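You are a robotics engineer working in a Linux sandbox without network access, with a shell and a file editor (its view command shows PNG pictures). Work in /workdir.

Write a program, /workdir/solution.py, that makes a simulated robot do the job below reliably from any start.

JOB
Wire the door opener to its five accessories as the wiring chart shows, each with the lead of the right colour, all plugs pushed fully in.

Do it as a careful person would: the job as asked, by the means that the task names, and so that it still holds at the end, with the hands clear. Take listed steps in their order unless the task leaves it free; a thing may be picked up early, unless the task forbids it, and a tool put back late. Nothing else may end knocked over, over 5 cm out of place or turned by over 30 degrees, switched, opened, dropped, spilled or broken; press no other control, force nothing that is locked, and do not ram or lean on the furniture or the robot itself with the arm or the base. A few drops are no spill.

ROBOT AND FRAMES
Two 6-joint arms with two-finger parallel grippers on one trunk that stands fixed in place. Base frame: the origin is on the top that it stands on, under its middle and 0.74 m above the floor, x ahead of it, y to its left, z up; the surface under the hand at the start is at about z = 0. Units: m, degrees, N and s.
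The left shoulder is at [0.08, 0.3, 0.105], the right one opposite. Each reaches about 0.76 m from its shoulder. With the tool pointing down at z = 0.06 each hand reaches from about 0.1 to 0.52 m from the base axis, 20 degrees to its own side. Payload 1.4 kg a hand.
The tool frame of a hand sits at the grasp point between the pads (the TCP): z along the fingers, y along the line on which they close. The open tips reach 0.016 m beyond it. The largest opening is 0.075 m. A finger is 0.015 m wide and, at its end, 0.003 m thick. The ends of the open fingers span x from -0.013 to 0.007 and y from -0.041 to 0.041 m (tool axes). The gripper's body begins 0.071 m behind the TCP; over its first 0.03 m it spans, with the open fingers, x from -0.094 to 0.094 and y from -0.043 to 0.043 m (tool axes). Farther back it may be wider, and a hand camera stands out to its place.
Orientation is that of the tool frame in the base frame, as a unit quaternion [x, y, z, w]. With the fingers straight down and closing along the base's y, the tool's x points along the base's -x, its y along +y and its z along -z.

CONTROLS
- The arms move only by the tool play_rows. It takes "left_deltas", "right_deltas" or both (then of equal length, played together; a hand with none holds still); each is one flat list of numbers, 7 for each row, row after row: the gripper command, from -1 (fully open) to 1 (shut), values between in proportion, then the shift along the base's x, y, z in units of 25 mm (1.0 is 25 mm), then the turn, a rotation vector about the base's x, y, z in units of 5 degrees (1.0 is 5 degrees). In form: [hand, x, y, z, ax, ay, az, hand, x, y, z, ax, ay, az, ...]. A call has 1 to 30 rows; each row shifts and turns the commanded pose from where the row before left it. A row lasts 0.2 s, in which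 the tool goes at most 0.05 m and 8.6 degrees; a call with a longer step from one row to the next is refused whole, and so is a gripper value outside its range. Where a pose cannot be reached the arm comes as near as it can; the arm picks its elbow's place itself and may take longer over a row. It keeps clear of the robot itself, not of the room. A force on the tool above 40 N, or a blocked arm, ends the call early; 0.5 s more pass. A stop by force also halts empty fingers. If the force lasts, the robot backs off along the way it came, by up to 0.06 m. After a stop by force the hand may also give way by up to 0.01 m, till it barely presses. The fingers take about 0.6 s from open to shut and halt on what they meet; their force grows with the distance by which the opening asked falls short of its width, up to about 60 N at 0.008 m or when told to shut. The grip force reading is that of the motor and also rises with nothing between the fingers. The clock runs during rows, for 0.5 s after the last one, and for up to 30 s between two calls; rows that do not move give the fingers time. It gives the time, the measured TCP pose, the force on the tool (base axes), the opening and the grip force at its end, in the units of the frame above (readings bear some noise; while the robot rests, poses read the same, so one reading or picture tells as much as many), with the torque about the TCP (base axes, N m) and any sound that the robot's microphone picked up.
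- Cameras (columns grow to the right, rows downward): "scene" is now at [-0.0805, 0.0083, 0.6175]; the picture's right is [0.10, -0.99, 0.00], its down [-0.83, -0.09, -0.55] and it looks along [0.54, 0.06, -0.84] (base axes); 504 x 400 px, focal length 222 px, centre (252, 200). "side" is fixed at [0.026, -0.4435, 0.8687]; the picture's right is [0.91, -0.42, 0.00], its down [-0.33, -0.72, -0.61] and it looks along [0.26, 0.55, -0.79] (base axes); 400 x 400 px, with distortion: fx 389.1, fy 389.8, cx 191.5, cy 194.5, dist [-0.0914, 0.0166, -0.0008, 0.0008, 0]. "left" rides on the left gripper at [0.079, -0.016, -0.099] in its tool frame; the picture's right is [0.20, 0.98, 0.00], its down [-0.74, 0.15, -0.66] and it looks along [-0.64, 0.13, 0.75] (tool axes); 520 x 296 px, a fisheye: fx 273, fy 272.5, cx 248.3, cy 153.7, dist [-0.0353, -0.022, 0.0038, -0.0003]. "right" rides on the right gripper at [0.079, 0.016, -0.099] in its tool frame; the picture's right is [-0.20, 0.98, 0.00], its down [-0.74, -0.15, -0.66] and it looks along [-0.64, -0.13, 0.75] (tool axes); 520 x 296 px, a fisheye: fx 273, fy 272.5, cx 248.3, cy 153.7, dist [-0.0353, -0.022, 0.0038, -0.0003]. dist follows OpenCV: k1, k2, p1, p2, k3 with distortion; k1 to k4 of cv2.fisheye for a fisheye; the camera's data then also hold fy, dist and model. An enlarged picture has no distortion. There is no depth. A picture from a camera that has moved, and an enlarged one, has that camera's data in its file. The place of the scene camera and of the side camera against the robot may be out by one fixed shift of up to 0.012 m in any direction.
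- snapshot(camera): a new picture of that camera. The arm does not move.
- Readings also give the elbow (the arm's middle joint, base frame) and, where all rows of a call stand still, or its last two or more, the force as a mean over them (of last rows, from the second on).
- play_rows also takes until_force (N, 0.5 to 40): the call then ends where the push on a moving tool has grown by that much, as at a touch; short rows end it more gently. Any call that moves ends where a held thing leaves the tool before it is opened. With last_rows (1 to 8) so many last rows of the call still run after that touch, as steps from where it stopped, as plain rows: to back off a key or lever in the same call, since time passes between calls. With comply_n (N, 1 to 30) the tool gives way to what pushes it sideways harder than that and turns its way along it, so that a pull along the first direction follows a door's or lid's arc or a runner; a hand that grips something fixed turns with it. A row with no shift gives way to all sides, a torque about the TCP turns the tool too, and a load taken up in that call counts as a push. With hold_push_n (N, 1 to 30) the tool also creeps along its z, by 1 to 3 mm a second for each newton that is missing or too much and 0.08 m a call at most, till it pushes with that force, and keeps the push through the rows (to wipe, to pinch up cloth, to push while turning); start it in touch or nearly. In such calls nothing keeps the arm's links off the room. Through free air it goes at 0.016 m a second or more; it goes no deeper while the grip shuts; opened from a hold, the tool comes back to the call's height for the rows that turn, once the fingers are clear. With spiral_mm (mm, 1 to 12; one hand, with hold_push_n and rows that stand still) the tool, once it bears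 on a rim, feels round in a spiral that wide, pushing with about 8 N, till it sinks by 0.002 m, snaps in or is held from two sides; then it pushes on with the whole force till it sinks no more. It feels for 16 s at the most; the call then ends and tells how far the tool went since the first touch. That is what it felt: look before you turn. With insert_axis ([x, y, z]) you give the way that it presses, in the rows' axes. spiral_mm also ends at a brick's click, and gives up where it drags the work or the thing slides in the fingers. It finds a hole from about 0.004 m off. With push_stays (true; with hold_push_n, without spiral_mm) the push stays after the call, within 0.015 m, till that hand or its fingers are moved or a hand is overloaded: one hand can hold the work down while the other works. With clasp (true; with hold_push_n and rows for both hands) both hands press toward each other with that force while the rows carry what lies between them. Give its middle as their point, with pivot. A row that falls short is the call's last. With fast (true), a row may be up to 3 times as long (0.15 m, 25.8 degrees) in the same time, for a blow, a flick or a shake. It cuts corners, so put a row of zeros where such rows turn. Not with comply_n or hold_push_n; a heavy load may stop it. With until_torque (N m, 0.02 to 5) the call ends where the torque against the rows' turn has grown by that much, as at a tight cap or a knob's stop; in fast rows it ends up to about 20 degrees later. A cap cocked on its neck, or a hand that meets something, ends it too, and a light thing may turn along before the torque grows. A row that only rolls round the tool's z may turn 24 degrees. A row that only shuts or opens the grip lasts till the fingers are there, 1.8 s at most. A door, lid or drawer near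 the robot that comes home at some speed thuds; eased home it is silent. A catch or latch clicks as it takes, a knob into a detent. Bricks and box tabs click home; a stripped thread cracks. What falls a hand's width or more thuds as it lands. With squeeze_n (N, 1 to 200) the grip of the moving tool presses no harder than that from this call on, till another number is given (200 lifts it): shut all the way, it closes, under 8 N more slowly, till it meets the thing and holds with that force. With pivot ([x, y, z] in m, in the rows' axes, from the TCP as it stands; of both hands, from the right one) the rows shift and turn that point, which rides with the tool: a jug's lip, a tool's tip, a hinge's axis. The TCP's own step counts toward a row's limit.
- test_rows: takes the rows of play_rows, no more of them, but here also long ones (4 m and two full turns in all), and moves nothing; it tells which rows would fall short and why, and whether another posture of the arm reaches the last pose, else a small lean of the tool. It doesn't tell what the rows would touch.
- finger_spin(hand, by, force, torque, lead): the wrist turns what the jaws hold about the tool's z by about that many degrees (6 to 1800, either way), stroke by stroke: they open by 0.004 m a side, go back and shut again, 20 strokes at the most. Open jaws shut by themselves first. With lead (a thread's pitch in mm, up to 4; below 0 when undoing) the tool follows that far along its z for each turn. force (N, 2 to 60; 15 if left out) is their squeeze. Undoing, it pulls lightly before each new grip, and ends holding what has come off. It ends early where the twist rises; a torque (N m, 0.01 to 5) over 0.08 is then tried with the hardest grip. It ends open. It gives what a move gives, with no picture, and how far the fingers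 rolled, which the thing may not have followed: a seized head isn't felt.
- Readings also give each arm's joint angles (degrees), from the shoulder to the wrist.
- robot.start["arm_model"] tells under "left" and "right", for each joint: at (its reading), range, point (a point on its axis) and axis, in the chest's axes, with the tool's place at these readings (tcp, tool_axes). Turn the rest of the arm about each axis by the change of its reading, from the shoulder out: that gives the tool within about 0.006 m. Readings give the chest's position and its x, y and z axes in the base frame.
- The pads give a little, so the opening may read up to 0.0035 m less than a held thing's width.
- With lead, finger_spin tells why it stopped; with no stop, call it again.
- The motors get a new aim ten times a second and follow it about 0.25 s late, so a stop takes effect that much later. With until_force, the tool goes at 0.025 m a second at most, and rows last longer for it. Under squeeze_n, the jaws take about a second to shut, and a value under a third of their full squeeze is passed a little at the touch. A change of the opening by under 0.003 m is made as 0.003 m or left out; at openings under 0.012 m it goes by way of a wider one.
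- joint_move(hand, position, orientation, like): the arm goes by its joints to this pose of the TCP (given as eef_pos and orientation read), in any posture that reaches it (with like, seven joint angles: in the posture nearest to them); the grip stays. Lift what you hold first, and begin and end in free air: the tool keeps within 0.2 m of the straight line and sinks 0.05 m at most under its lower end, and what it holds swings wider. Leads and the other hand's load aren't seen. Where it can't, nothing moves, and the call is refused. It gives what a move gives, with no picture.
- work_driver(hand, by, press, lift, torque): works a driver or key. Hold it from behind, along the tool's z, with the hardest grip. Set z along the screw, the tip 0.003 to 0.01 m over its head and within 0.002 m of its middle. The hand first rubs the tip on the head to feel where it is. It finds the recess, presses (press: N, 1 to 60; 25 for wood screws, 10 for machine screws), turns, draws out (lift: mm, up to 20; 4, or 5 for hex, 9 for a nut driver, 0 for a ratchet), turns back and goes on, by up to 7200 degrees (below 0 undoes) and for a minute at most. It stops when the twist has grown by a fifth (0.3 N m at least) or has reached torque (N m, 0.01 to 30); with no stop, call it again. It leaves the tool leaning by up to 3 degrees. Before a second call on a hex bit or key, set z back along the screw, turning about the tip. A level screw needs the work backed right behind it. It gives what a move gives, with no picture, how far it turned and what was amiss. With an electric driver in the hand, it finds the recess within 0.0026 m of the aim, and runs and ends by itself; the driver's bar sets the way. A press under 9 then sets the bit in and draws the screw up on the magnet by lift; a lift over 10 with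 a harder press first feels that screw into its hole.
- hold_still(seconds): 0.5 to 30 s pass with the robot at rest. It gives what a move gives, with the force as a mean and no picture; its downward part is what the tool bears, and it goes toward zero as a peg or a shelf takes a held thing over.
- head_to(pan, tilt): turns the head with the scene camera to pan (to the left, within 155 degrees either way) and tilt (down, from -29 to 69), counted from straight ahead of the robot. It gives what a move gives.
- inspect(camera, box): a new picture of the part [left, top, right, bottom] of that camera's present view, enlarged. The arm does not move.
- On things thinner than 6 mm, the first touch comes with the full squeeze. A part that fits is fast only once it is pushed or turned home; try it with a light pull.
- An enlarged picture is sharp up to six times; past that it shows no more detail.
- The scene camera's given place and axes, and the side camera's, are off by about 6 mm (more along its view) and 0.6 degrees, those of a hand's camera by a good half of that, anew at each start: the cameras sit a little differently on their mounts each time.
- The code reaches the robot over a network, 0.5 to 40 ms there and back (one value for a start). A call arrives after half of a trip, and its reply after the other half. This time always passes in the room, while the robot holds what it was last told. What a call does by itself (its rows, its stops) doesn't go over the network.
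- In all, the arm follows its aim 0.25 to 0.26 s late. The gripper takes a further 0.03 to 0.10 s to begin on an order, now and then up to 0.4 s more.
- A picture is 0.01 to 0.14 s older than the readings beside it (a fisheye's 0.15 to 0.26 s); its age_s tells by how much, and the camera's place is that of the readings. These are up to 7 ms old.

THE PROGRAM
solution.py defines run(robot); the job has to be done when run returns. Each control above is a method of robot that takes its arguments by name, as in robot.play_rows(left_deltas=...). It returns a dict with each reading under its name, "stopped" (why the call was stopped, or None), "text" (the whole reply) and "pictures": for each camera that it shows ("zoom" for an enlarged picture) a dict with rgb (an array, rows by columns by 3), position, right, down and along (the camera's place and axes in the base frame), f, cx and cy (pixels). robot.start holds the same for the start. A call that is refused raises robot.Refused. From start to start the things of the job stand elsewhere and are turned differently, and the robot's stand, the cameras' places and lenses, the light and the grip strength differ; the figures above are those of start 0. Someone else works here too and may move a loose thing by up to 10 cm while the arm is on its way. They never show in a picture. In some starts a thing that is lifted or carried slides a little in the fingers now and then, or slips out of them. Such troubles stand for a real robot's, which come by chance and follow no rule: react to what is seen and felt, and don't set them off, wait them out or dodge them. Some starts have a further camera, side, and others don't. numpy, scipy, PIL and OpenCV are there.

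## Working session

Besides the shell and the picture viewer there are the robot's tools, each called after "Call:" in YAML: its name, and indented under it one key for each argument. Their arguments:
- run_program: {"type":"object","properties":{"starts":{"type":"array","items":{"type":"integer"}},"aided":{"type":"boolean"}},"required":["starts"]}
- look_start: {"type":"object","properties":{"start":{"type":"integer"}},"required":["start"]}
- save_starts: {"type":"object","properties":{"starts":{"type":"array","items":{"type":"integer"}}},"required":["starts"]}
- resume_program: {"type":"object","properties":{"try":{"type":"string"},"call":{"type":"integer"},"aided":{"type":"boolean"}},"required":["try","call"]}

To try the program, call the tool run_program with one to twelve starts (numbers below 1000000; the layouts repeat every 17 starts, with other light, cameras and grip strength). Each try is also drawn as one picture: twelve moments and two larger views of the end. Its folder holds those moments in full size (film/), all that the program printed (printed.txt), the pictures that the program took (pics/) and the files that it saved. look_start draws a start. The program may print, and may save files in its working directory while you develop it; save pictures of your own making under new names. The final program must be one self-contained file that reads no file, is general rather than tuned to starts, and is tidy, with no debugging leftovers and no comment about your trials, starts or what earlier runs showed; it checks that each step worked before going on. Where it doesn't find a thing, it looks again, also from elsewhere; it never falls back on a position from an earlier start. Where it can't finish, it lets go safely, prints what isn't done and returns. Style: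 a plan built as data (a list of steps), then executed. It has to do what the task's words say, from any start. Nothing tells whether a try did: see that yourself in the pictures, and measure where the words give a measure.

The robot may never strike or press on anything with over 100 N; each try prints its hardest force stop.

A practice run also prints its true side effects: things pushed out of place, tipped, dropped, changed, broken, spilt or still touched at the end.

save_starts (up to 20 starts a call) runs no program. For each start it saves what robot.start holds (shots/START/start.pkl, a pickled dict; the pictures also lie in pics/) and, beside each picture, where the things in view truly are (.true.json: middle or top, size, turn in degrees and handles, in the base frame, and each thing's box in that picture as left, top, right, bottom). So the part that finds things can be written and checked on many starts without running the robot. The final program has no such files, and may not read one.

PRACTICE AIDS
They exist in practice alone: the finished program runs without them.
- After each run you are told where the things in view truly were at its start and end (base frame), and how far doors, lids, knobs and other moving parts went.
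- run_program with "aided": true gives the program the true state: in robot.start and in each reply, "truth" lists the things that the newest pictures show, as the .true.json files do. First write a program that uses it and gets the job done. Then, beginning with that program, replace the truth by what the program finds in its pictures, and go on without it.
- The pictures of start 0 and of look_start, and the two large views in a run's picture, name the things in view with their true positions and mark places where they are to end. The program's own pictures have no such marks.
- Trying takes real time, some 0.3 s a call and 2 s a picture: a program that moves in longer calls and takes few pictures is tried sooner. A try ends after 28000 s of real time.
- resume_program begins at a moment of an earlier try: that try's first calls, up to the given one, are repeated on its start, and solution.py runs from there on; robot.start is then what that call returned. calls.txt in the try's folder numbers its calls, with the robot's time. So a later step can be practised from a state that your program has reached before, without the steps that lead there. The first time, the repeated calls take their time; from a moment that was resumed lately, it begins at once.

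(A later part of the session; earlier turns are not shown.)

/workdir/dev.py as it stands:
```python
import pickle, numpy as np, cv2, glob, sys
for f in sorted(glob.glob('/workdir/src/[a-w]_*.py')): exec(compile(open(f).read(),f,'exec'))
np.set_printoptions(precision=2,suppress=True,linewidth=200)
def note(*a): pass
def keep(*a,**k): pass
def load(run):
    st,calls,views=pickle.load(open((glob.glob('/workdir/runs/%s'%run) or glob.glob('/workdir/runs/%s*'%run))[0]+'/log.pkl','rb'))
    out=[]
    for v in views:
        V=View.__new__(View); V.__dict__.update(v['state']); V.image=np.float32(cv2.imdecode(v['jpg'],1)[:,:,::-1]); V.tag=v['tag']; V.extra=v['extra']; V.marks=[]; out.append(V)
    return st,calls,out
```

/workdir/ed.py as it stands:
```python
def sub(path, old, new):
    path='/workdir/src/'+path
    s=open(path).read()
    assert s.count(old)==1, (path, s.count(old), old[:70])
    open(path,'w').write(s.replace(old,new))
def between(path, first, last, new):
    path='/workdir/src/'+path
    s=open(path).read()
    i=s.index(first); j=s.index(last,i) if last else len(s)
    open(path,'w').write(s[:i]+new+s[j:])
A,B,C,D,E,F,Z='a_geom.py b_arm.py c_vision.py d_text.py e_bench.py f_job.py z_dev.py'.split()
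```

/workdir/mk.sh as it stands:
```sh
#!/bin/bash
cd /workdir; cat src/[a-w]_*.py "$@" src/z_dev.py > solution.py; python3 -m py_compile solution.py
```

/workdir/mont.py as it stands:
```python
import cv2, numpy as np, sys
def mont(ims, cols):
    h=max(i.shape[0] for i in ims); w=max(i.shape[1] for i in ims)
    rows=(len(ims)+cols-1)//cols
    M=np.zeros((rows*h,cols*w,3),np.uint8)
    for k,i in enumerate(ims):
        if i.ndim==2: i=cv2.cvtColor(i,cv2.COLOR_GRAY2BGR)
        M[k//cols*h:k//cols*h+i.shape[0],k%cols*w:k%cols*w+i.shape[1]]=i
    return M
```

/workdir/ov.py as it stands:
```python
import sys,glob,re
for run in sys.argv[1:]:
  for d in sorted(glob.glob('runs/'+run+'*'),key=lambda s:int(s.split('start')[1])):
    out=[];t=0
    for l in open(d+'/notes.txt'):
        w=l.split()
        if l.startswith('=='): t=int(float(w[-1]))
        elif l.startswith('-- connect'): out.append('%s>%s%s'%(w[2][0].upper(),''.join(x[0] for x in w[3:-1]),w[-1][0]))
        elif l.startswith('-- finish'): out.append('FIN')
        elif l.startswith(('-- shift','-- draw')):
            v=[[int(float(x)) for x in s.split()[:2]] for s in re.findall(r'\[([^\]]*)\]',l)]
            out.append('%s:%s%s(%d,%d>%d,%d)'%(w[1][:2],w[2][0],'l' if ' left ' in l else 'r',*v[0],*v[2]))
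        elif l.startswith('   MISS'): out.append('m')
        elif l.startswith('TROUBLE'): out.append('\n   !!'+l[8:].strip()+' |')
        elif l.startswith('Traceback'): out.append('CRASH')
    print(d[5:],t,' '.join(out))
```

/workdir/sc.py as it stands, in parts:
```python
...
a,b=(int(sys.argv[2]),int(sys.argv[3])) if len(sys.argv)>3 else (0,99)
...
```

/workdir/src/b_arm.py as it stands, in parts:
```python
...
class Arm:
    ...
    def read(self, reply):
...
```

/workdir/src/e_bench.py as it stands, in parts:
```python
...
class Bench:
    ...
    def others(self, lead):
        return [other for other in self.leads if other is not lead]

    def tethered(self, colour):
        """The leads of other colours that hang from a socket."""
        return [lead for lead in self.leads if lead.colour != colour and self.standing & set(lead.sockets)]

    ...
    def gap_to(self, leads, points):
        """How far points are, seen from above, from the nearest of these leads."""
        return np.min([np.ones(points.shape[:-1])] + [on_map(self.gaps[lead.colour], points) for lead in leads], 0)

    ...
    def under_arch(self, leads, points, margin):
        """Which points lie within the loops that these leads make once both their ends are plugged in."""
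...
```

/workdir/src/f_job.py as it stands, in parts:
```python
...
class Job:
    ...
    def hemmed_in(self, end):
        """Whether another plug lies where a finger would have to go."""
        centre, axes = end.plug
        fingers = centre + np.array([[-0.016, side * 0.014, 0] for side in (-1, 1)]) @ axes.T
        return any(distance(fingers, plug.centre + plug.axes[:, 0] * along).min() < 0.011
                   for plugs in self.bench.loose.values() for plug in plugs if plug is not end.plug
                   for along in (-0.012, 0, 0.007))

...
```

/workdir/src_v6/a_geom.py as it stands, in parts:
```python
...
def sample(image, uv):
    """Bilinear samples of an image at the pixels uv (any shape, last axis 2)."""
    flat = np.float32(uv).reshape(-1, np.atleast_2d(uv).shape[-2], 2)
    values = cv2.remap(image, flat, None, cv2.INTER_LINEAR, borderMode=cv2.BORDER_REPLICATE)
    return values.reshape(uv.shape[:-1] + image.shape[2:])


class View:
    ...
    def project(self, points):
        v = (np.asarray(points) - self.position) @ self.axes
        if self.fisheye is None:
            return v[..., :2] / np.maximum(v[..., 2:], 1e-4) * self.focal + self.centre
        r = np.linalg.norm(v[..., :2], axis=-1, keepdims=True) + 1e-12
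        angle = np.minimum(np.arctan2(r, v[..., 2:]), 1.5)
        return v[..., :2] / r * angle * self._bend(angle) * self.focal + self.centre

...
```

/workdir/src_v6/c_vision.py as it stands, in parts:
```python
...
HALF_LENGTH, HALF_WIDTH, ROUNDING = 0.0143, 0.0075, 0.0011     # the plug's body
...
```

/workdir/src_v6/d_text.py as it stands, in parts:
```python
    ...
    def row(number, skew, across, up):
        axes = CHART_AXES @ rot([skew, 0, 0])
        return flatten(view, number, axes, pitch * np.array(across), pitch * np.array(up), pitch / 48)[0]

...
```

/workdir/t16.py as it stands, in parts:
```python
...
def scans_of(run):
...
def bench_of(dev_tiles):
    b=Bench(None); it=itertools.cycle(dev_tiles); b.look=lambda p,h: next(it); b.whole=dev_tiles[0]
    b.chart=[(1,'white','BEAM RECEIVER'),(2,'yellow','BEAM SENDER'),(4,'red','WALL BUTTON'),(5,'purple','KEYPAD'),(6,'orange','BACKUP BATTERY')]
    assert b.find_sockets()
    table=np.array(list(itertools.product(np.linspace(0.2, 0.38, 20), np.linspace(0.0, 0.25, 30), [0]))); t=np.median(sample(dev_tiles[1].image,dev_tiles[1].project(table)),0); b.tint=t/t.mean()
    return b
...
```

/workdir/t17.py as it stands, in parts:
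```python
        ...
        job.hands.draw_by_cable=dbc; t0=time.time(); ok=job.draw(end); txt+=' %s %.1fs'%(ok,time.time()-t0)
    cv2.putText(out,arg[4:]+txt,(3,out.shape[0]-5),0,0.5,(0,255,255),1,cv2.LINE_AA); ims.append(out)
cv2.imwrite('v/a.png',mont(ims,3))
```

View /workdir/v/a.png

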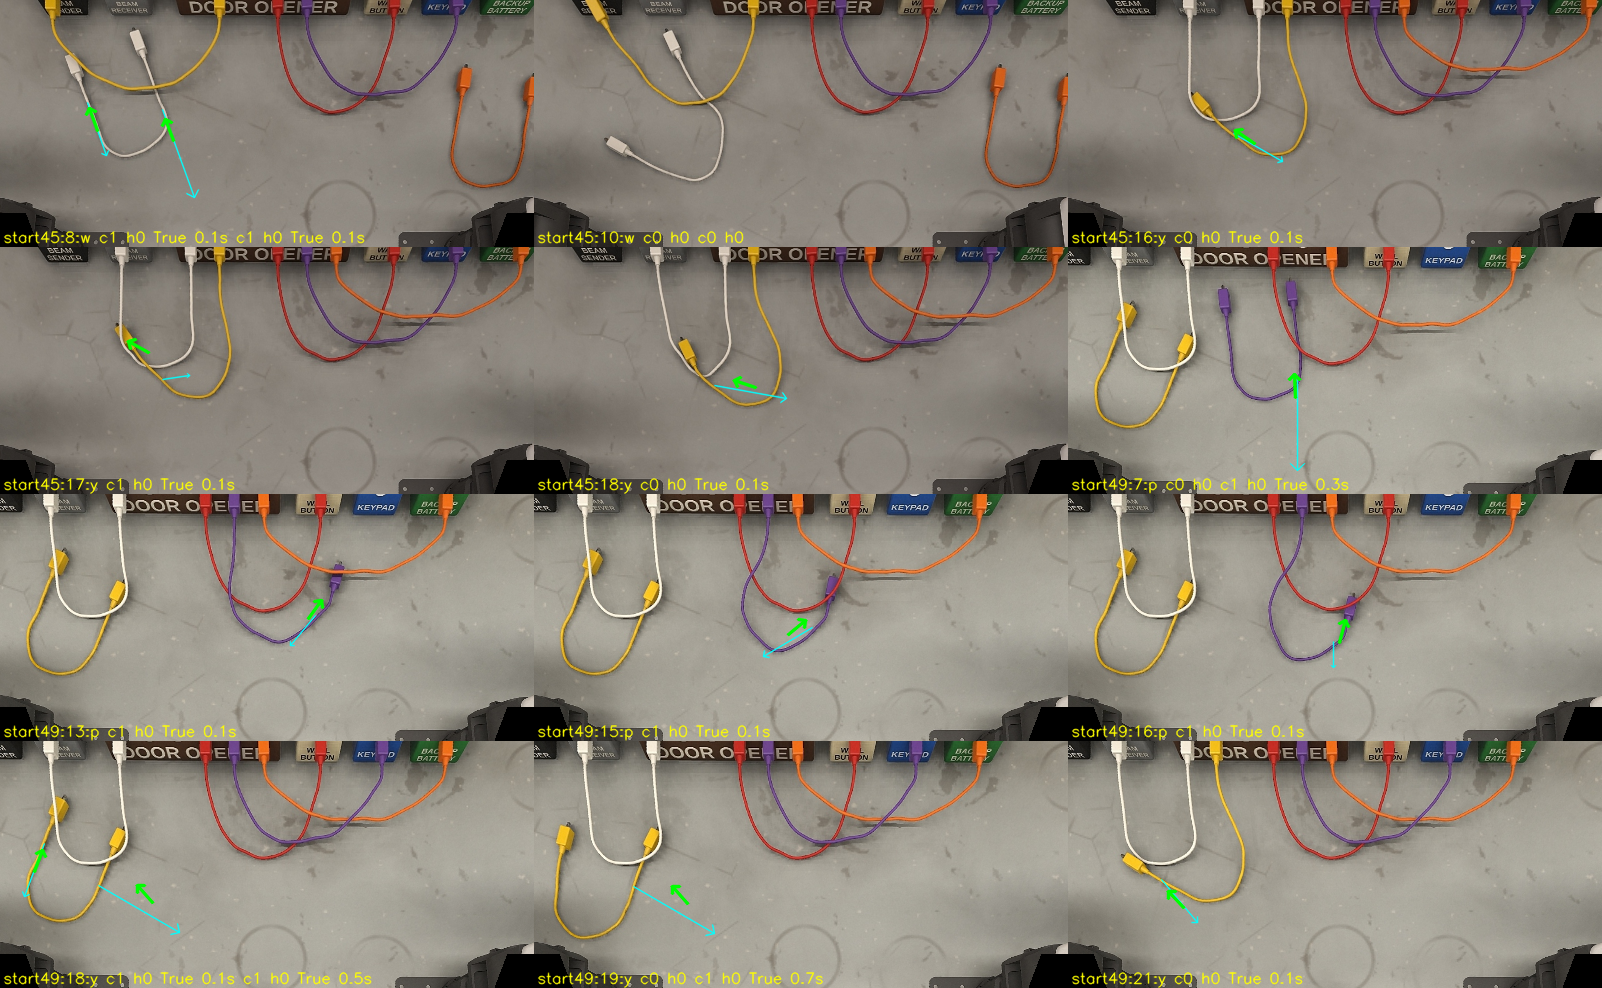

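```bash
cd /workdir && sed -n '871,891p;919,949p' runs/029_start45/notes.txt | grep -v "shift left" | cut -c1-130; cat sv.py | head -30
```

```text
-- connect yellow BEAM SENDER left
jump [-0.5  0.2 -1.0  1.0 -0.0  0.0]
  [view 241] find yellow
find 0.82 [-1.6 -9.0 -4.9] [278.0 175.6  12.7] [-4.6  5.2 43.7] 0.80
  [view 242] track yellow
track [ 1.0  4.0 -2.4] [-5.1  2.1 43.9] 0.92
   error [18.9  3.8 -9.1]
  [view 243] track yellow
track [ 1.3  3.7 -0.5] [-4.7  1.1 43.9] 0.92
   error [ 4.0  3.6 -3.7]
  [view 244] track yellow
track [ 0.1  1.2 -1.2] [-4.3  0.3 42.4] 0.92
   error [ 0.9  1.9 -2.2]
  [view 245] track yellow
track [-0.5 -0.3  0.1] [-4.3  0.0 42.2] 0.91
   error [-0.1 -0.3  0.6]
grip 2.80 [-8.5 -0.0 17.8] [ 0.0 -5.1  0.0] err [-0.1 -0.3  0.6]
TROUBLE 862 the grip on the yellow plug is not clean
-- connect yellow BEAM SENDER left
jump [-0.1 -0.7  0.8 -0.2  0.2 -0.1]
  [view 258] find yellow
find 0.88 [-1.4 -9.8 -4.1] [276.2 144.7  13.5] [-4.5  4.7 26.1] 0.89
  [view 259] track yellow
track [ 0.8  4.2 -1.6] [-4.4  1.6 26.2] 0.94
   error [17.3  4.7 -9.4]
  [view 260] track yellow
track [1.4 2.2 2.0] [-5.1  0.5 26.4] 0.94
   error [18.1  1.3 -6.9]
  [view 261] track yellow
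track [ 0.3  0.6 -2.8] [-4.1  0.8 26.3] 0.92
   error [ 1.2  1.7 -4.8]
  [view 262] track yellow
track [ 0.5  0.7 -0.6] [-4.3 -0.2 25.9] 0.92
   error [ 0.0 -0.1 -0.4]
grip 14.30 [-8.1 -0.0 19.0] [ 0.0 -4.8  0.0] err [ 0.0 -0.1 -0.4]
   haul [270.9 137.6  42.8] [-4.6  2.5 -1.6] 14.30
   haul [268.6 138.4  53.0] [-2.3  1.7  0.2] 14.30
  [view 263] lifted yellow
   foreign 0.00
   haul [267.4 139.0  82.8] [ 1.2 -0.6  0.0] 14.30
   haul [275.3 155.1  97.0] [ 2.7 -0.5  0.7] 14.30
   haul [292.3 188.4  97.3] [ 4.4 -1.3  0.4] 14.30
   haul [316.9 219.3  99.4] [-1.4  0.3 -1.7] 14.00
   haul [334.2 248.6  97.9] [ 0.1  3.5 -0.2] 14.00
   haul [353.1 274.9  96.8] [-0.1  9.7  0.9] 2.80
TROUBLE 928 the yellow plug slipped out of the fingers
import sys,pickle,re
from mont import *
run=sys.argv[1] if '/' in sys.argv[1] else 'runs/'+sys.argv[1]
st,calls,views=pickle.load(open(run+'/log.pkl','rb'))
sel=[]
for a in sys.argv[2:]:
    if re.fullmatch(r'\d+-\d+',a): x,y=map(int,a.split('-')); sel+=range(x,min(y+1,len(views)))
    elif a.isdigit(): sel.append(int(a))
    else: sel+=[i for i,v in enumerate(views) if a in v['tag']]
ims=[]
for k in sel:
    v=views[k]; i=cv2.imdecode(v['jpg'],1)
    for uv,ok,seen in v['state'].get('marks',[]):
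        for p,o,s in zip(uv,ok,seen):
            if s and np.isfinite(p).all(): cv2.circle(i,tuple(np.round(p*8).astype(int)),10,(0,255,0) if o else (255,0,255),-1,cv2.LINE_AA,3)
    cv2.putText(i,f"{k} {v['tag']}",(5,20),0,0.6,(0,255,255),2); ims.append(i)
cols=min(len(ims),3 if len(ims)<=6 else 4 if len(ims)<=16 else 6)
M=mont(ims,cols); f=min(1,1600/M.shape[1])
cv2.imwrite('v/a.png',cv2.resize(M,None,fx=f,fy=f,interpolation=cv2.INTER_AREA)); print(len(views))
```

```bash
cd /workdir && python3 sv.py 029_start45 241 245 258 262 263
```

```text
313
```

View /workdir/v/a.png

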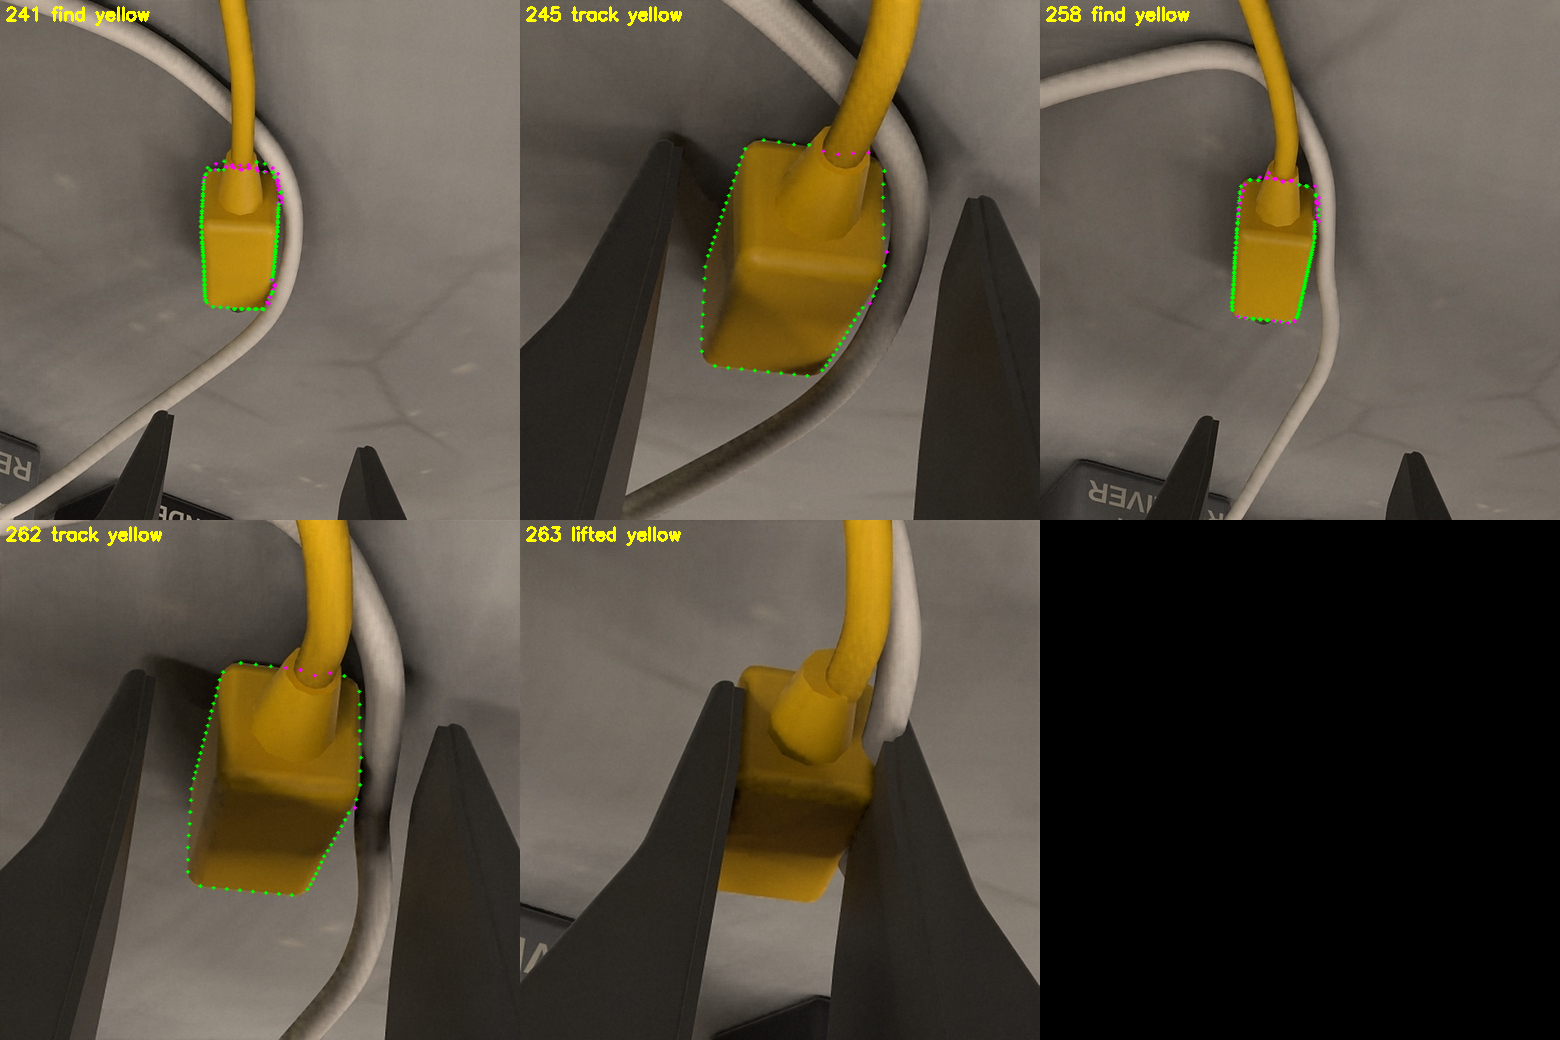

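```bash
cd /workdir && cat > p5.py <<'EOF'
from ed import *
between(F, '''        body = centre + np.outer([-0.012, -0.006, 0.0], axes[:, 0])''', '''    def hemmed_in(self, end):''', '''        body = centre + np.outer([-0.014, -0.008, -0.002], axes[:, 0])
        return (bench.under_arch(trapping, centre, margin) or bench.gap_to(bench.others(lead), body).min() < 0.002
                or bench.gap_to(bench.tethered(lead.colour), body).min() < 0.013)

''')
EOF
python3 p5.py && ./mk.sh && python3 t17.py 029_start45:16:y 029_start45:18:y 028_start49:21:y 028_start49:17:p 028_start49:25:y 029_start45:10:w > /dev/null 2>&1; python3 - <<'EOF'
import re
s=open('/workdir/t17.py').read().replace("cv2.putText(out,arg[4:]+txt","print(arg,txt); cv2.putText(out,arg[4:]+txt")
open('/workdir/t17.py','w').write(s)
EOF
python3 t17.py 029_start45:16:y 029_start45:18:y 028_start49:21:y 028_start49:17:p 028_start49:25:y 029_start45:10:w
```

```text
029_start45:16:y  c1 h0 True 0.1s
029_start45:18:y  c1 h0 True 0.1s
028_start49:21:y  c1 h0 True 0.1s
028_start49:17:p  c0 h0 True 0.1s
028_start49:25:y  c0 h0 False 0.1s
029_start45:10:w  c0 h0 c0 h0
```

Call:
run_program:
  starts: [62,79,83,82,68,56]

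```text
start 62: the program ran to its end; ended at 1022 s after 1118 calls; force stops 13, the hardest at 47 N; side effects: none; picture: runs/030_start62/film.png
truly, at the start (base frame, m): yellow lead middle [0.175, 0.165, 0.004]; yellow plug middle [0.251, 0.088, 0.008], turned -107.0 degrees; yellow plug middle [0.281, 0.184, 0.008], turned -109.0 degrees; white lead middle [0.263, 0.198, 0.003]; white plug middle [0.37, 0.183, 0.008], turned -70.0 degrees; white plug middle [0.336, 0.277, 0.008], turned -70.0 degrees; red lead middle [0.241, -0.106, 0.003]; red plug middle [0.349, -0.095, 0.008], turned -112.0 degrees; red plug middle [0.311, -0.188, 0.008], turned -112.0 degrees; purple lead middle [0.217, 0.01, 0.003]; purple plug middle [0.318, 0.049, 0.008], turned -96.0 degrees; purple plug middle [0.306, -0.05, 0.008], turned -96.0 degrees; orange lead middle [0.214, -0.331, 0.003]; orange plug middle [0.315, -0.294, 0.008], turned -98.0 degrees; orange plug middle [0.302, -0.393, 0.008], turned -98.0 degrees; wiring chart middle [0.645, -0.006, 0.168], turned -96.0 degrees
truly, at the end (base frame, m): yellow lead middle [0.325, 0.175, 0.029]; yellow plug middle [0.4, 0.061, 0.045], turned -92.0 degrees; yellow plug middle [0.4, 0.289, 0.045], turned -88.0 degrees; white lead middle [0.308, 0.144, 0.025]; white plug middle [0.4, 0.1, 0.045], turned -90.0 degrees; white plug middle [0.401, 0.195, 0.045], turned -91.0 degrees; red lead middle [0.313, -0.1, 0.025]; red plug middle [0.401, -0.02, 0.045], turned -90.0 degrees; red plug middle [0.401, -0.18, 0.045], turned -91.0 degrees; purple lead middle [0.319, -0.163, 0.03]; purple plug middle [0.401, -0.06, 0.045], turned -90.0 degrees; purple plug middle [0.4, -0.265, 0.046], turned -90.0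 degrees; orange lead middle [0.334, -0.228, 0.037]; orange plug middle [0.4, -0.1, 0.044], turned -90.0 degrees; orange plug middle [0.401, -0.355, 0.045], turned -91.0 degrees
Not done: the white lead is not plugged fully into BEAM RECEIVER

start 79: the program ran to its end; ended at 860 s after 962 calls; force stops 0; side effects: none; picture: runs/030_start79/film.png
truly, at the start (base frame, m): yellow lead middle [0.175, 0.165, 0.004]; yellow plug middle [0.251, 0.088, 0.008], turned -107.0 degrees; yellow plug middle [0.281, 0.184, 0.008], turned -109.0 degrees; white lead middle [0.263, 0.198, 0.003]; white plug middle [0.37, 0.183, 0.008], turned -70.0 degrees; white plug middle [0.336, 0.277, 0.008], turned -70.0 degrees; red lead middle [0.241, -0.106, 0.003]; red plug middle [0.349, -0.095, 0.008], turned -112.0 degrees; red plug middle [0.311, -0.188, 0.008], turned -112.0 degrees; purple lead middle [0.217, 0.01, 0.003]; purple plug middle [0.318, 0.049, 0.008], turned -96.0 degrees; purple plug middle [0.306, -0.05, 0.008], turned -96.0 degrees; orange lead middle [0.214, -0.331, 0.003]; orange plug middle [0.315, -0.294, 0.008], turned -98.0 degrees; orange plug middle [0.302, -0.393, 0.008], turned -98.0 degrees; wiring chart middle [0.645, -0.006, 0.168], turned -96.0 degrees
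truly, at the end (base frame, m): yellow lead middle [0.325, 0.175, 0.03]; yellow plug middle [0.401, 0.061, 0.045], turned -92.0 degrees; yellow plug middle [0.4, 0.29, 0.045], turned -89.0 degrees; white lead middle [0.308, 0.143, 0.026]; white plug middle [0.4, 0.1, 0.045], turned -90.0 degrees; white plug middle [0.401, 0.195, 0.045], turned -90.0 degrees; red lead middle [0.312, -0.1, 0.025]; red plug middle [0.4, -0.02, 0.045], turned -89.0 degrees; red plug middle [0.4, -0.18, 0.045], turned -91.0 degrees; purple lead middle [0.319, -0.163, 0.03]; purple plug middle [0.401, -0.06, 0.045], turned -89.0 degrees; purple plug middle [0.4, -0.265, 0.045], turned -90.0 degrees; orange lead middle [0.334, -0.228, 0.037]; orange plug middle [0.401, -0.1, 0.045], turned -90.0 degrees; orange plug middle [0.401, -0.355, 0.045], turned -91.0 degrees

start 83: the program ran to its end; ended at 923 s after 1029 calls; force stops 0; side effects: none; picture: runs/030_start83/film.png
truly, at the start (base frame, m): yellow lead middle [0.23, 0.301, 0.003]; yellow plug middle [0.293, 0.214, 0.008], turned -117.0 degrees; yellow plug middle [0.338, 0.303, 0.008], turned -116.0 degrees; white lead middle [0.181, 0.378, 0.004]; white plug middle [0.288, 0.361, 0.008], turned -72.0 degrees; white plug middle [0.255, 0.456, 0.008], turned -71.0 degrees; red lead middle [0.231, 0.062, 0.004]; red plug middle [0.333, 0.099, 0.008], turned -97.0 degrees; red plug middle [0.319, 0.0, 0.008], turned -98.0 degrees; purple lead middle [0.271, 0.097, 0.003]; purple plug middle [0.36, 0.158, 0.008], turned -83.0 degrees; purple plug middle [0.371, 0.058, 0.008], turned -83.0 degrees; orange lead middle [0.23, -0.209, 0.003]; orange plug middle [0.315, -0.144, 0.008], turned -80.0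 degrees; orange plug middle [0.332, -0.242, 0.008], turned -80.0 degrees; wiring chart middle [0.659, 0.158, 0.168], turned -89.0 degrees
truly, at the end (base frame, m): yellow lead middle [0.325, 0.275, 0.031]; yellow plug middle [0.4, 0.16, 0.045], turned -91.0 degrees; yellow plug middle [0.4, 0.39, 0.044], turned -90.0 degrees; white lead middle [0.309, 0.248, 0.022]; white plug middle [0.401, 0.2, 0.045], turned -90.0 degrees; white plug middle [0.4, 0.295, 0.044], turned -90.0 degrees; red lead middle [0.313, 0.0, 0.025]; red plug middle [0.401, 0.08, 0.045], turned -90.0 degrees; red plug middle [0.401, -0.08, 0.045], turned -90.0 degrees; purple lead middle [0.319, -0.061, 0.032]; purple plug middle [0.401, 0.04, 0.045], turned -90.0 degrees; purple plug middle [0.4, -0.165, 0.046], turned -89.0 degrees; orange lead middle [0.334, -0.128, 0.034]; orange plug middle [0.401, 0.0, 0.045], turned -90.0 degrees; orange plug middle [0.401, -0.255, 0.045], turned -91.0 degrees

start 82: the program ran to its end; ended at 844 s after 1152 calls; force stops 0; side effects: none; picture: runs/030_start82/film.png
truly, at the start (base frame, m): yellow lead middle [0.254, 0.028, 0.004]; yellow plug middle [0.355, -0.004, 0.008], turned -78.0 degrees; yellow plug middle [0.339, 0.096, 0.008], turned -79.0 degrees; white lead middle [0.214, 0.284, 0.003]; white plug middle [0.322, 0.277, 0.008], turned -66.0 degrees; white plug middle [0.281, 0.368, 0.008], turned -66.0 degrees; red lead middle [0.185, -0.184, 0.003]; red plug middle [0.236, -0.089, 0.008], turned -56.0 degrees; red plug middle [0.292, -0.172, 0.008], turned -56.0 degrees; purple lead middle [0.216, 0.018, 0.003]; purple plug middle [0.316, 0.053, 0.008], turned -99.0 degrees; purple plug middle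 [0.305, -0.046, 0.008], turned -97.0 degrees; orange lead middle [0.26, -0.242, 0.003]; orange plug middle [0.356, -0.176, 0.008], turned -95.0 degrees; orange plug middle [0.348, -0.276, 0.008], turned -95.0 degrees; wiring chart middle [0.649, 0.028, 0.168], turned -87.0 degrees
truly, at the end (base frame, m): yellow lead middle [0.326, 0.175, 0.028]; yellow plug middle [0.401, 0.06, 0.045], turned -91.0 degrees; yellow plug middle [0.4, 0.29, 0.044], turned -90.0 degrees; white lead middle [0.307, 0.148, 0.025]; white plug middle [0.4, 0.1, 0.044], turned -90.0 degrees; white plug middle [0.401, 0.195, 0.045], turned -90.0 degrees; red lead middle [0.313, -0.1, 0.025]; red plug middle [0.401, -0.02, 0.045], turned -89.0 degrees; red plug middle [0.401, -0.18, 0.045], turned -90.0 degrees; purple lead middle [0.319, -0.162, 0.032]; purple plug middle [0.401, -0.06, 0.045], turned -90.0 degrees; purple plug middle [0.4, -0.265, 0.046], turned -90.0 degrees; orange lead middle [0.334, -0.23, 0.035]; orange plug middle [0.401, -0.1, 0.045], turned -90.0 degrees; orange plug middle [0.401, -0.355, 0.045], turned -91.0 degrees

start 68: the program ran to its end; ended at 1119 s after 1702 calls; force stops 0; side effects: none; picture: runs/030_start68/film.png
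truly, at the start (base frame, m): yellow lead middle [0.161, 0.079, 0.003]; yellow plug middle [0.261, 0.04, 0.008], turned -83.0 degrees; yellow plug middle [0.25, 0.139, 0.008], turned -83.0 degrees; white lead middle [0.222, 0.265, 0.003]; white plug middle [0.319, 0.217, 0.008], turned -89.0 degrees; white plug middle [0.316, 0.317, 0.008], turned -89.0 degrees; red lead middle [0.215, -0.102, 0.003]; red plug middle [0.321, -0.087, 0.008], turned -110.0 degrees; red plug middle [0.287, -0.181, 0.008], turned -110.0 degrees; purple lead middle [0.254, 0.071, 0.003]; purple plug middle [0.336, 0.142, 0.008], turned -77.0 degrees; purple plug middle [0.358, 0.044, 0.008], turned -77.0 degrees; orange lead middle [0.275, -0.207, 0.003]; orange plug middle [0.373, -0.163, 0.008], turned -94.0 degrees; orange plug middle [0.366, -0.263, 0.008], turned -94.0 degrees; wiring chart middle [0.66, 0.119, 0.168], turned -85.0 degrees
truly, at the end (base frame, m): yellow lead middle [0.327, 0.225, 0.025]; yellow plug middle [0.4, 0.11, 0.045], turned -91.0 degrees; yellow plug middle [0.401, 0.34, 0.045], turned -89.0 degrees; white lead middle [0.308, 0.198, 0.025]; white plug middle [0.401, 0.15, 0.045], turned -90.0 degrees; white plug middle [0.401, 0.245, 0.045], turned -90.0 degrees; red lead middle [0.313, -0.05, 0.024]; red plug middle [0.401, 0.03, 0.045], turned -89.0 degrees; red plug middle [0.401, -0.13, 0.045], turned -90.0 degrees; purple lead middle [0.319, -0.112, 0.032]; purple plug middle [0.401, -0.01, 0.045], turned -90.0 degrees; purple plug middle [0.4, -0.215, 0.046], turned -90.0 degrees; orange lead middle [0.334, -0.177, 0.035]; orange plug middle [0.401, -0.05, 0.044], turned -90.0 degrees; orange plug middle [0.401, -0.305, 0.045], turned -91.0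 degrees

start 56: the program ran to its end; ended at 1046 s after 1155 calls; force stops 0; side effects: none; picture: runs/030_start56/film.png
truly, at the start (base frame, m): yellow lead middle [0.255, 0.011, 0.003]; yellow plug middle [0.363, -0.001, 0.008], turned -70.0 degrees; yellow plug middle [0.323, 0.097, 0.008], turned -65.0 degrees; white lead middle [0.19, 0.281, 0.003]; white plug middle [0.295, 0.259, 0.008], turned -74.0 degrees; white plug middle [0.267, 0.355, 0.008], turned -74.0 degrees; red lead middle [0.174, -0.084, 0.003]; red plug middle [0.241, 0.0, 0.008], turned -67.0 degrees; red plug middle [0.281, -0.091, 0.008], turned -66.0 degrees; purple lead middle [0.245, 0.008, 0.004]; purple plug middle [0.347, 0.043, 0.008], turned -98.0 degrees; purple plug middle [0.332, -0.049, 0.008], turned -93.0 degrees; orange lead middle [0.185, -0.374, 0.003]; orange plug middle [0.253, -0.29, 0.008], turned -67.0 degrees; orange plug middle [0.292, -0.382, 0.008], turned -67.0 degrees; wiring chart middle [0.654, -0.029, 0.168], turned -86.0 degrees
truly, at the end (base frame, m): yellow lead middle [0.327, 0.174, 0.029]; yellow plug middle [0.401, 0.06, 0.045], turned -90.0 degrees; yellow plug middle [0.401, 0.29, 0.045], turned -91.0 degrees; white lead middle [0.308, 0.149, 0.026]; white plug middle [0.4, 0.1, 0.045], turned -91.0 degrees; white plug middle [0.401, 0.195, 0.045], turned -90.0 degrees; red lead middle [0.315, -0.107, 0.02]; red plug middle [0.4, -0.02, 0.044], turned -91.0 degrees; red plug middle [0.401, -0.18, 0.045], turned -90.0 degrees; purple lead middle [0.319, -0.163, 0.031]; purple plug middle [0.401, -0.06, 0.045], turned -89.0 degrees; purple plug middle [0.401, -0.265, 0.045], turned -90.0 degrees; orange lead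 middle [0.332, -0.229, 0.036]; orange plug middle [0.4, -0.101, 0.045], turned -88.0 degrees; orange plug middle [0.401, -0.355, 0.045], turned -91.0 degrees
```

```bash
cd /workdir && python3 ov.py 030
```

```text
030_start56 1044 R>p4r R>WBr dr:pr(334,-55>270,-51) 
   !!168 the fingers did not close on the cable alone | dr:pr(335,-55>262,-46) 
   !!208 the fingers did not close on the cable alone | dr:pr(336,-55>273,-42) 
   !!246 the fingers did not close on the cable alone | dr:pr(339,-41>207,-20) sh:pr(216,-54>262,-212) P>p5r P>Kr sh:wl(297,259>250,137) Y>p2l 
   !!547 something keeps the hand from the yellow plug | Y>p2r 
   !!581 something keeps the hand from the yellow plug | dr:yr(375,0>312,-13) Y>p2l Y>BSl sh:wl(269,355>262,250) W>p1l W>BRl O>BBr sh:or(259,-279>312,-312) O>p6r
030_start62 1020 sh:pr(319,-64>237,-200) R>WBr R>p4r P>p5r sh:pr(248,-214>362,-262) P>Kr Y>p2l 
   !!355 the grip on the yellow plug is not clean | Y>p2l m Y>BSl dr:wl(348,266>298,247) dr:wl(382,170>297,110) W>p1l sh:wl(235,225>250,175) W>BRl O>BBr O>p6r FIN FIN FIN
030_start68 1117 sh:wl(320,332>300,375) sh:wl(325,230>287,362) Y>p2l Y>BSl R>WBr R>p4r O>BBr O>p6r dr:pl(341,151>298,141) dr:pl(362,51>250,-1) sh:pl(238,76>225,-87) sh:pl(200,109>225,0) sh:pr(220,-3>212,-37) P>p5r P>Kr sh:wl(281,357>262,162) 
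   !!803 something keeps the hand from the white plug | sh:wl(281,357>237,137) 
   !!830 something keeps the hand from the white plug | dr:wl(281,357>239,369) sh:wl(273,298>275,125) W>p1l 
   !!939 the white plug has turned in the fingers | W>BRl W>p1l 
   !!1048 the white plug has turned in the fingers | W>p1l
030_start79 857 sh:pr(300,-36>225,-175) R>WBr m R>p4r m P>p5r m sh:pr(229,-185>337,-225) P>Kr Y>p2l m Y>BSl dr:wl(334,300>283,279) dr:wr(366,200>273,134) W>p1l sh:wl(228,267>237,212) W>BRl O>BBr O>p6r
030_start82 842 sh:wl(331,283>250,137) Y>p2l Y>BSl sh:wl(272,342>312,325) W>BRl W>p1l sh:pr(309,-44>237,-25) R>p4r sh:or(361,-177>350,-225) R>WBr O>BBr O>p6r sh:pr(248,-33>225,-150) P>p5r sh:pr(248,-170>262,-200) P>Kr
030_start83 921 sh:wl(304,366>362,250) W>BRl FIN W>p1l R>p4l R>WBr O>BBr O>p6r dr:pl(384,55>260,46) sh:pl(242,51>262,-100) P>p5l sh:pr(269,-100>275,-137) P>Kr dr:yl(352,302>303,325) dr:yl(305,214>227,245) sh:yl(229,151>362,150) Y>p2l Y>BSl
```

```bash
cd /workdir && grep -h "stand-off" runs/030*/notes.txt | sed 's/port /p/g; s/BEAM //g; s/BACKUP //; s/WALL //'; grep "cable grip\|^-- draw\|  down" runs/030_start56/notes.txt | cut -c1-150; grep -h "cable grip" runs/02[6-9]*/notes.txt runs/030*/notes.txt | awk '{printf "%s ", $3}'; echo; for r in 030_start56 030_start68 029_start51; do grep -B24 "^TROUBLE.*something keeps" runs/$r/notes.txt | grep "error\|TROUBLE\|^find" | cut -c1-90 | tr '\n' ';' | sed 's/  */ /g; s/TROUBLE/\nTROUBLE/g'; echo; done
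```

```text
stand-off RECEIVER 2.40 p1 1.40 SENDER 1.20 p2 0.80 p4 2.20 BUTTON 1.20 p5 0.80 KEYPAD 0.80 p6 1.20 BATTERY 0.80
stand-off RECEIVER 3.00 p1 1.00 SENDER 1.60 p2 1.00 p4 1.20 BUTTON 1.00 p5 1.60 KEYPAD 1.20 p6 1.60 BATTERY 1.00
stand-off RECEIVER 2.80 p1 1.20 SENDER 1.80 p2 1.00 p4 1.40 BUTTON 1.00 p5 1.60 KEYPAD 1.20 p6 1.60 BATTERY 1.00
stand-off RECEIVER 2.80 p1 1.20 SENDER 1.80 p2 1.00 p4 1.20 BUTTON 1.00 p5 1.60 KEYPAD 1.20 p6 1.60 BATTERY 1.00
stand-off RECEIVER 2.60 p1 1.20 SENDER 1.80 p2 1.00 p4 1.20 BUTTON 1.00 p5 1.60 KEYPAD 1.20 p6 1.60 BATTERY 1.00
stand-off RECEIVER 2.40 p1 0.60 SENDER 1.40 p2 1.20 p4 1.00 BUTTON 1.00 p5 1.40 KEYPAD 0.60 p6 1.40 BATTERY 1.00
stand-off RECEIVER 1.60 p1 1.20 SENDER 1.60 p2 1.20 p4 1.40 BUTTON 1.40 p5 1.00 KEYPAD 0.80 p6 0.80 BATTERY 1.20
stand-off RECEIVER 1.40 p1 1.40 SENDER 1.40 p2 1.00 p4 1.60 BUTTON 0.80 p5 1.20 KEYPAD 0.80 p6 1.00 BATTERY 1.20
stand-off RECEIVER 1.40 p1 1.40 SENDER 2.00 p2 1.40 p4 1.00 BUTTON 1.00 p5 1.40 KEYPAD 0.80 p6 1.00 BATTERY 1.00
-- draw purple [334.6 -55.7   7.5] right [-25.0 180.0] [270.5 -51.3   7.5] [-107.2  -90.0    0.0] [ 216.5 -105.4    7.5] 0.46 True
   down [247.2 -36.5  16.5]
cable grip 4.50 [-2.1 -2.6 -5.3]
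-- draw purple [335.7 -55.8   7.5] right [  3.0 180.0] [262.1 -46.4   7.5] [-131.6  -47.9    0.0] [202.1 -74.7   7.5] 0.54 True
   down [245.2 -30.6  17.9]
   down [245.2 -30.4  17.5]
cable grip 4.30 [-1.0 -6.9 -2.1]
-- draw purple [336.8 -55.7   7.5] right [-12.0 180.0] [273.9 -42.3   7.5] [-103.4  -37.6    0.0] [233.0 -64.9   7.5] 0.60 False
   down [253.6 -26.4  17.8]
   down [253.5 -26.3  17.3]
cable grip 4.70 [-2.1 -6.8 -3.6]
-- draw purple [339.2 -41.0   7.5] right [ 28.0 180.0] [207.9 -20.3   7.5] [-131.6  -47.9    0.0] [207.5 -46.6   7.5] 0.75 True
   down [197.3  -9.5  24.7]
cable grip 2.00 [-4.2 -6.0 -9.2]
-- draw yellow [375.7   0.3   7.5] right [15.0  0.0] [312.8 -13.1   7.5] [-42.5  73.6   0.0] [321.6  21.7   7.5] 0.21 True
   down [303.2   0.6  20.5]
   down [303.1   0.6  20.0]
cable grip 2.50 [ 0.5 -5.9 -3.9]
1.90 1.90 1.80 2.20 0.00 2.50 2.00 1.80 2.00 0.00 2.20 1.90 2.20 0.50 1.40 2.70 2.20 1.60 1.60 3.20 2.70 0.30 1.90 2.70 2.70 2.00 2.30 2.60 1.10 2.10 1.90 2.10 1.50 2.10 2.50 1.70 2.30 3.00 1.80 7.30 2.10 1.80 3.20 2.00 2.00 2.50 2.00 2.50 4.50 4.30 4.70 2.00 2.50 2.10 2.30 1.70 2.00 1.70 2.70 1.40 2.20 1.40 2.50 
 error [10.8 1.6 -8.3]; error [ 9.9 2.1 -7.7]; error [ 9.8 2.2 -7.7]; error [ 9.6 2.3 -7.4]; error [ 9.4 2.5 -7.7]; error [ 9.2 2.6 -7.6];
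TROUBLE 547 something keeps the hand from the yellow plug; error [14.8 0.2 -4.3]; error [13.8 1.1 -2.6]; error [13.5 1.3 -2.3]; error [13.4 1.4 -2.2]; error [13.3 1.4 -2.0]; error [-22.9 -6.5 -3.5];
TROUBLE 581 something keeps the hand from the yellow plug;
 error [-1.6 -0.9 -9.3]; error [-1.9 -1.1 -9.3]; error [-2.0 -1.2 -9.4]; error [-2.2 -1.4 -9.2]; error [-2.3 -1.5 -9.0]; error [-2.4 -1.5 -9.1];
TROUBLE 803 something keeps the hand from the white plug; error [ -1.4 -1.1 -12.5]; error [ -1.4 -1.2 -13.1]; error [ -2.1 -1.5 -13.2]; error [ -2.5 -1.6 -14.0]; error [ -4.7 -2.3 -12.5]; error [ -4.3 -1.8 -14.4];
TROUBLE 830 something keeps the hand from the white plug;
 error [10.4 -0.5 -4.2]; error [ 9.6 -0.2 -4.1]; error [ 9.3 -0.2 -4.2]; error [ 9.0 -0.2 -4.3]; error [ 8.8 -0.4 -4.5]; error [ 8.4 -0.5 -4.7];
TROUBLE 534 something keeps the hand from the purple plug;
```

```bash
cd /workdir && python3 sc.py 030_start56 2 13 >/dev/null; cp v/a.png v/b.png; n(){ grep -B30 "^TROUBLE.*something keeps" runs/$1/notes.txt | grep -o "view [0-9]*\] \(track\|find\)\|TROUBLE" | grep -B1 TROUBLE | grep -o "[0-9]\+"; }; for r in 030_start56 030_start68 029_start51; do python3 sv.py $r $(n $r) > /dev/null; cp v/a.png v/t_$r.png; done; python3 -c "
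import cv2,numpy as np
I=[cv2.imread('v/t_%s.png'%r) for r in ('030_start56','030_start68','029_start51')]
I=[cv2.resize(i,None,fx=300/i.shape[0],fy=300/i.shape[0],interpolation=cv2.INTER_AREA) for i in I]
T=np.hstack(I); B=cv2.imread('v/b.png'); T=cv2.resize(T,(B.shape[1],int(T.shape[0]*B.shape[1]/T.shape[1])))
cv2.imwrite('v/a.png',np.vstack([B,T]))"
```

```text
(no output)
```

View /workdir/v/a.png

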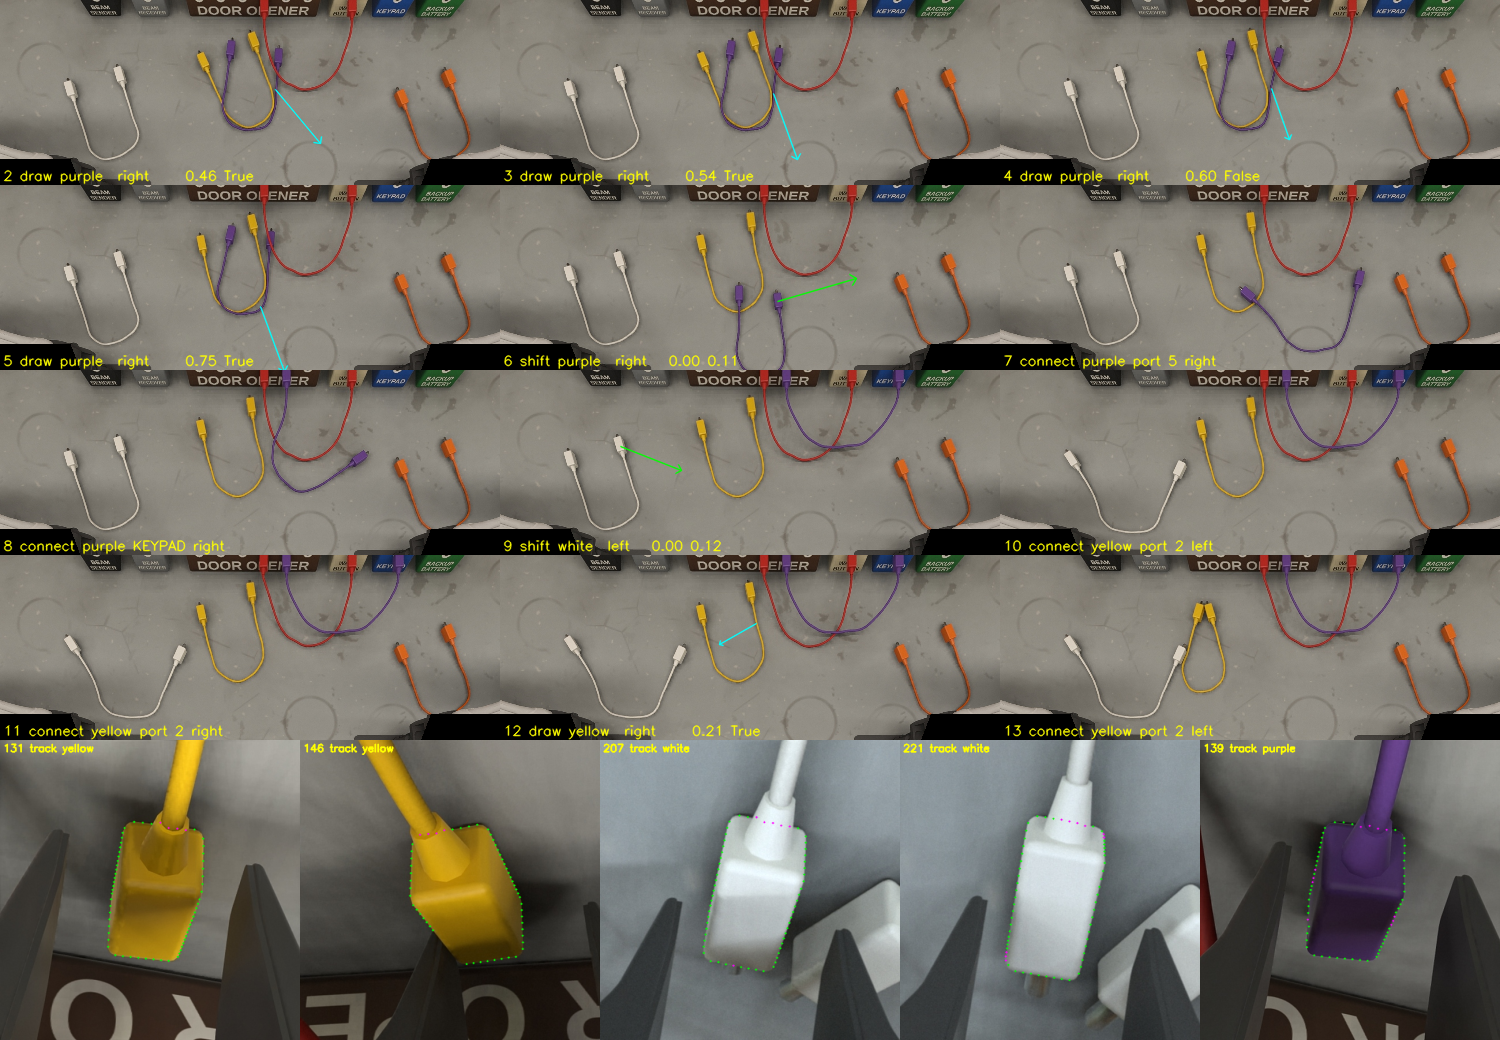

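```bash
cd /workdir && cat > e20.py <<'EOF'
from t16 import *
rows=[]
for run in sys.argv[1:]:
    st,calls,V=load(run); d,scans=scans_of(run); b=bench_of(d); Z=[v for v in V if v.tag=='scene'][-10:]
    names=[(l.colour,n) for l in b.leads for n in l.sockets]; row=[]
    for (c,n),v in zip(names,Z):
        s=b.sockets[n]; X,Y=np.meshgrid(np.arange(0.012,-0.02,-0.0002),np.arange(0.014,-0.014,-0.0002),indexing='ij')
        im=np.uint8(sample(v.image,v.project(s+np.dstack([X,Y,np.full_like(X,HALF_WIDTH)])@b.axes.T))[:,:,::-1]).copy()
        im[65,:12]=(0,255,0); im[65,-12:]=(0,255,0); row.append(im)
        if c=='white': print(run[4:],n[:6],np.int32(im[100:44:-3,60:80].mean((1,2))))
    rows.append(np.hstack(row))
cv2.imwrite('v/a.png',np.vstack(rows))
EOF
python3 e20.py 030_start62 030_start56 030_start68 028_start40 030_start83
```

```text
start62 BEAM R [219 218 216 213 211 208 205 201 181 167 160 141  88  67  54  41  35  39  42]
start62 port 1 [225 224 223 221 218 215 212 211 210 210 206 190 126 123 132  97  39  29  64]
start56 BEAM R [191 190 189 187 184 181 179 177 172 150 140 136 112  71  63  45  33  32  35]
start56 port 1 [194 193 192 190 188 186 183 182 180 180 179 148 111 108 119  56  26  30  72]
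start68 BEAM R [239 238 236 234 231 228 227 215 198 190 172 112  95  99  80  50  51  57  57]
start68 port 1 [243 241 241 240 237 234 231 228 226 225 224 228 190 160 164 130  35  35  45]
start40 BEAM R [211 209 205 200 196 192 188 184 174 166 165 142 102  63  53  40  34  38  41]
start40 port 1 [216 215 214 212 207 204 204 203 203 202 197 142 133 146  89  44  16  10 141]
start83 BEAM R [210 209 207 205 205 201 199 198 194 193 191 135  79  78  90  57  44  48  50]
start83 port 1 [210 209 207 206 204 202 200 199 197 199 194 156 126 129 144  60  25  45 102]
```

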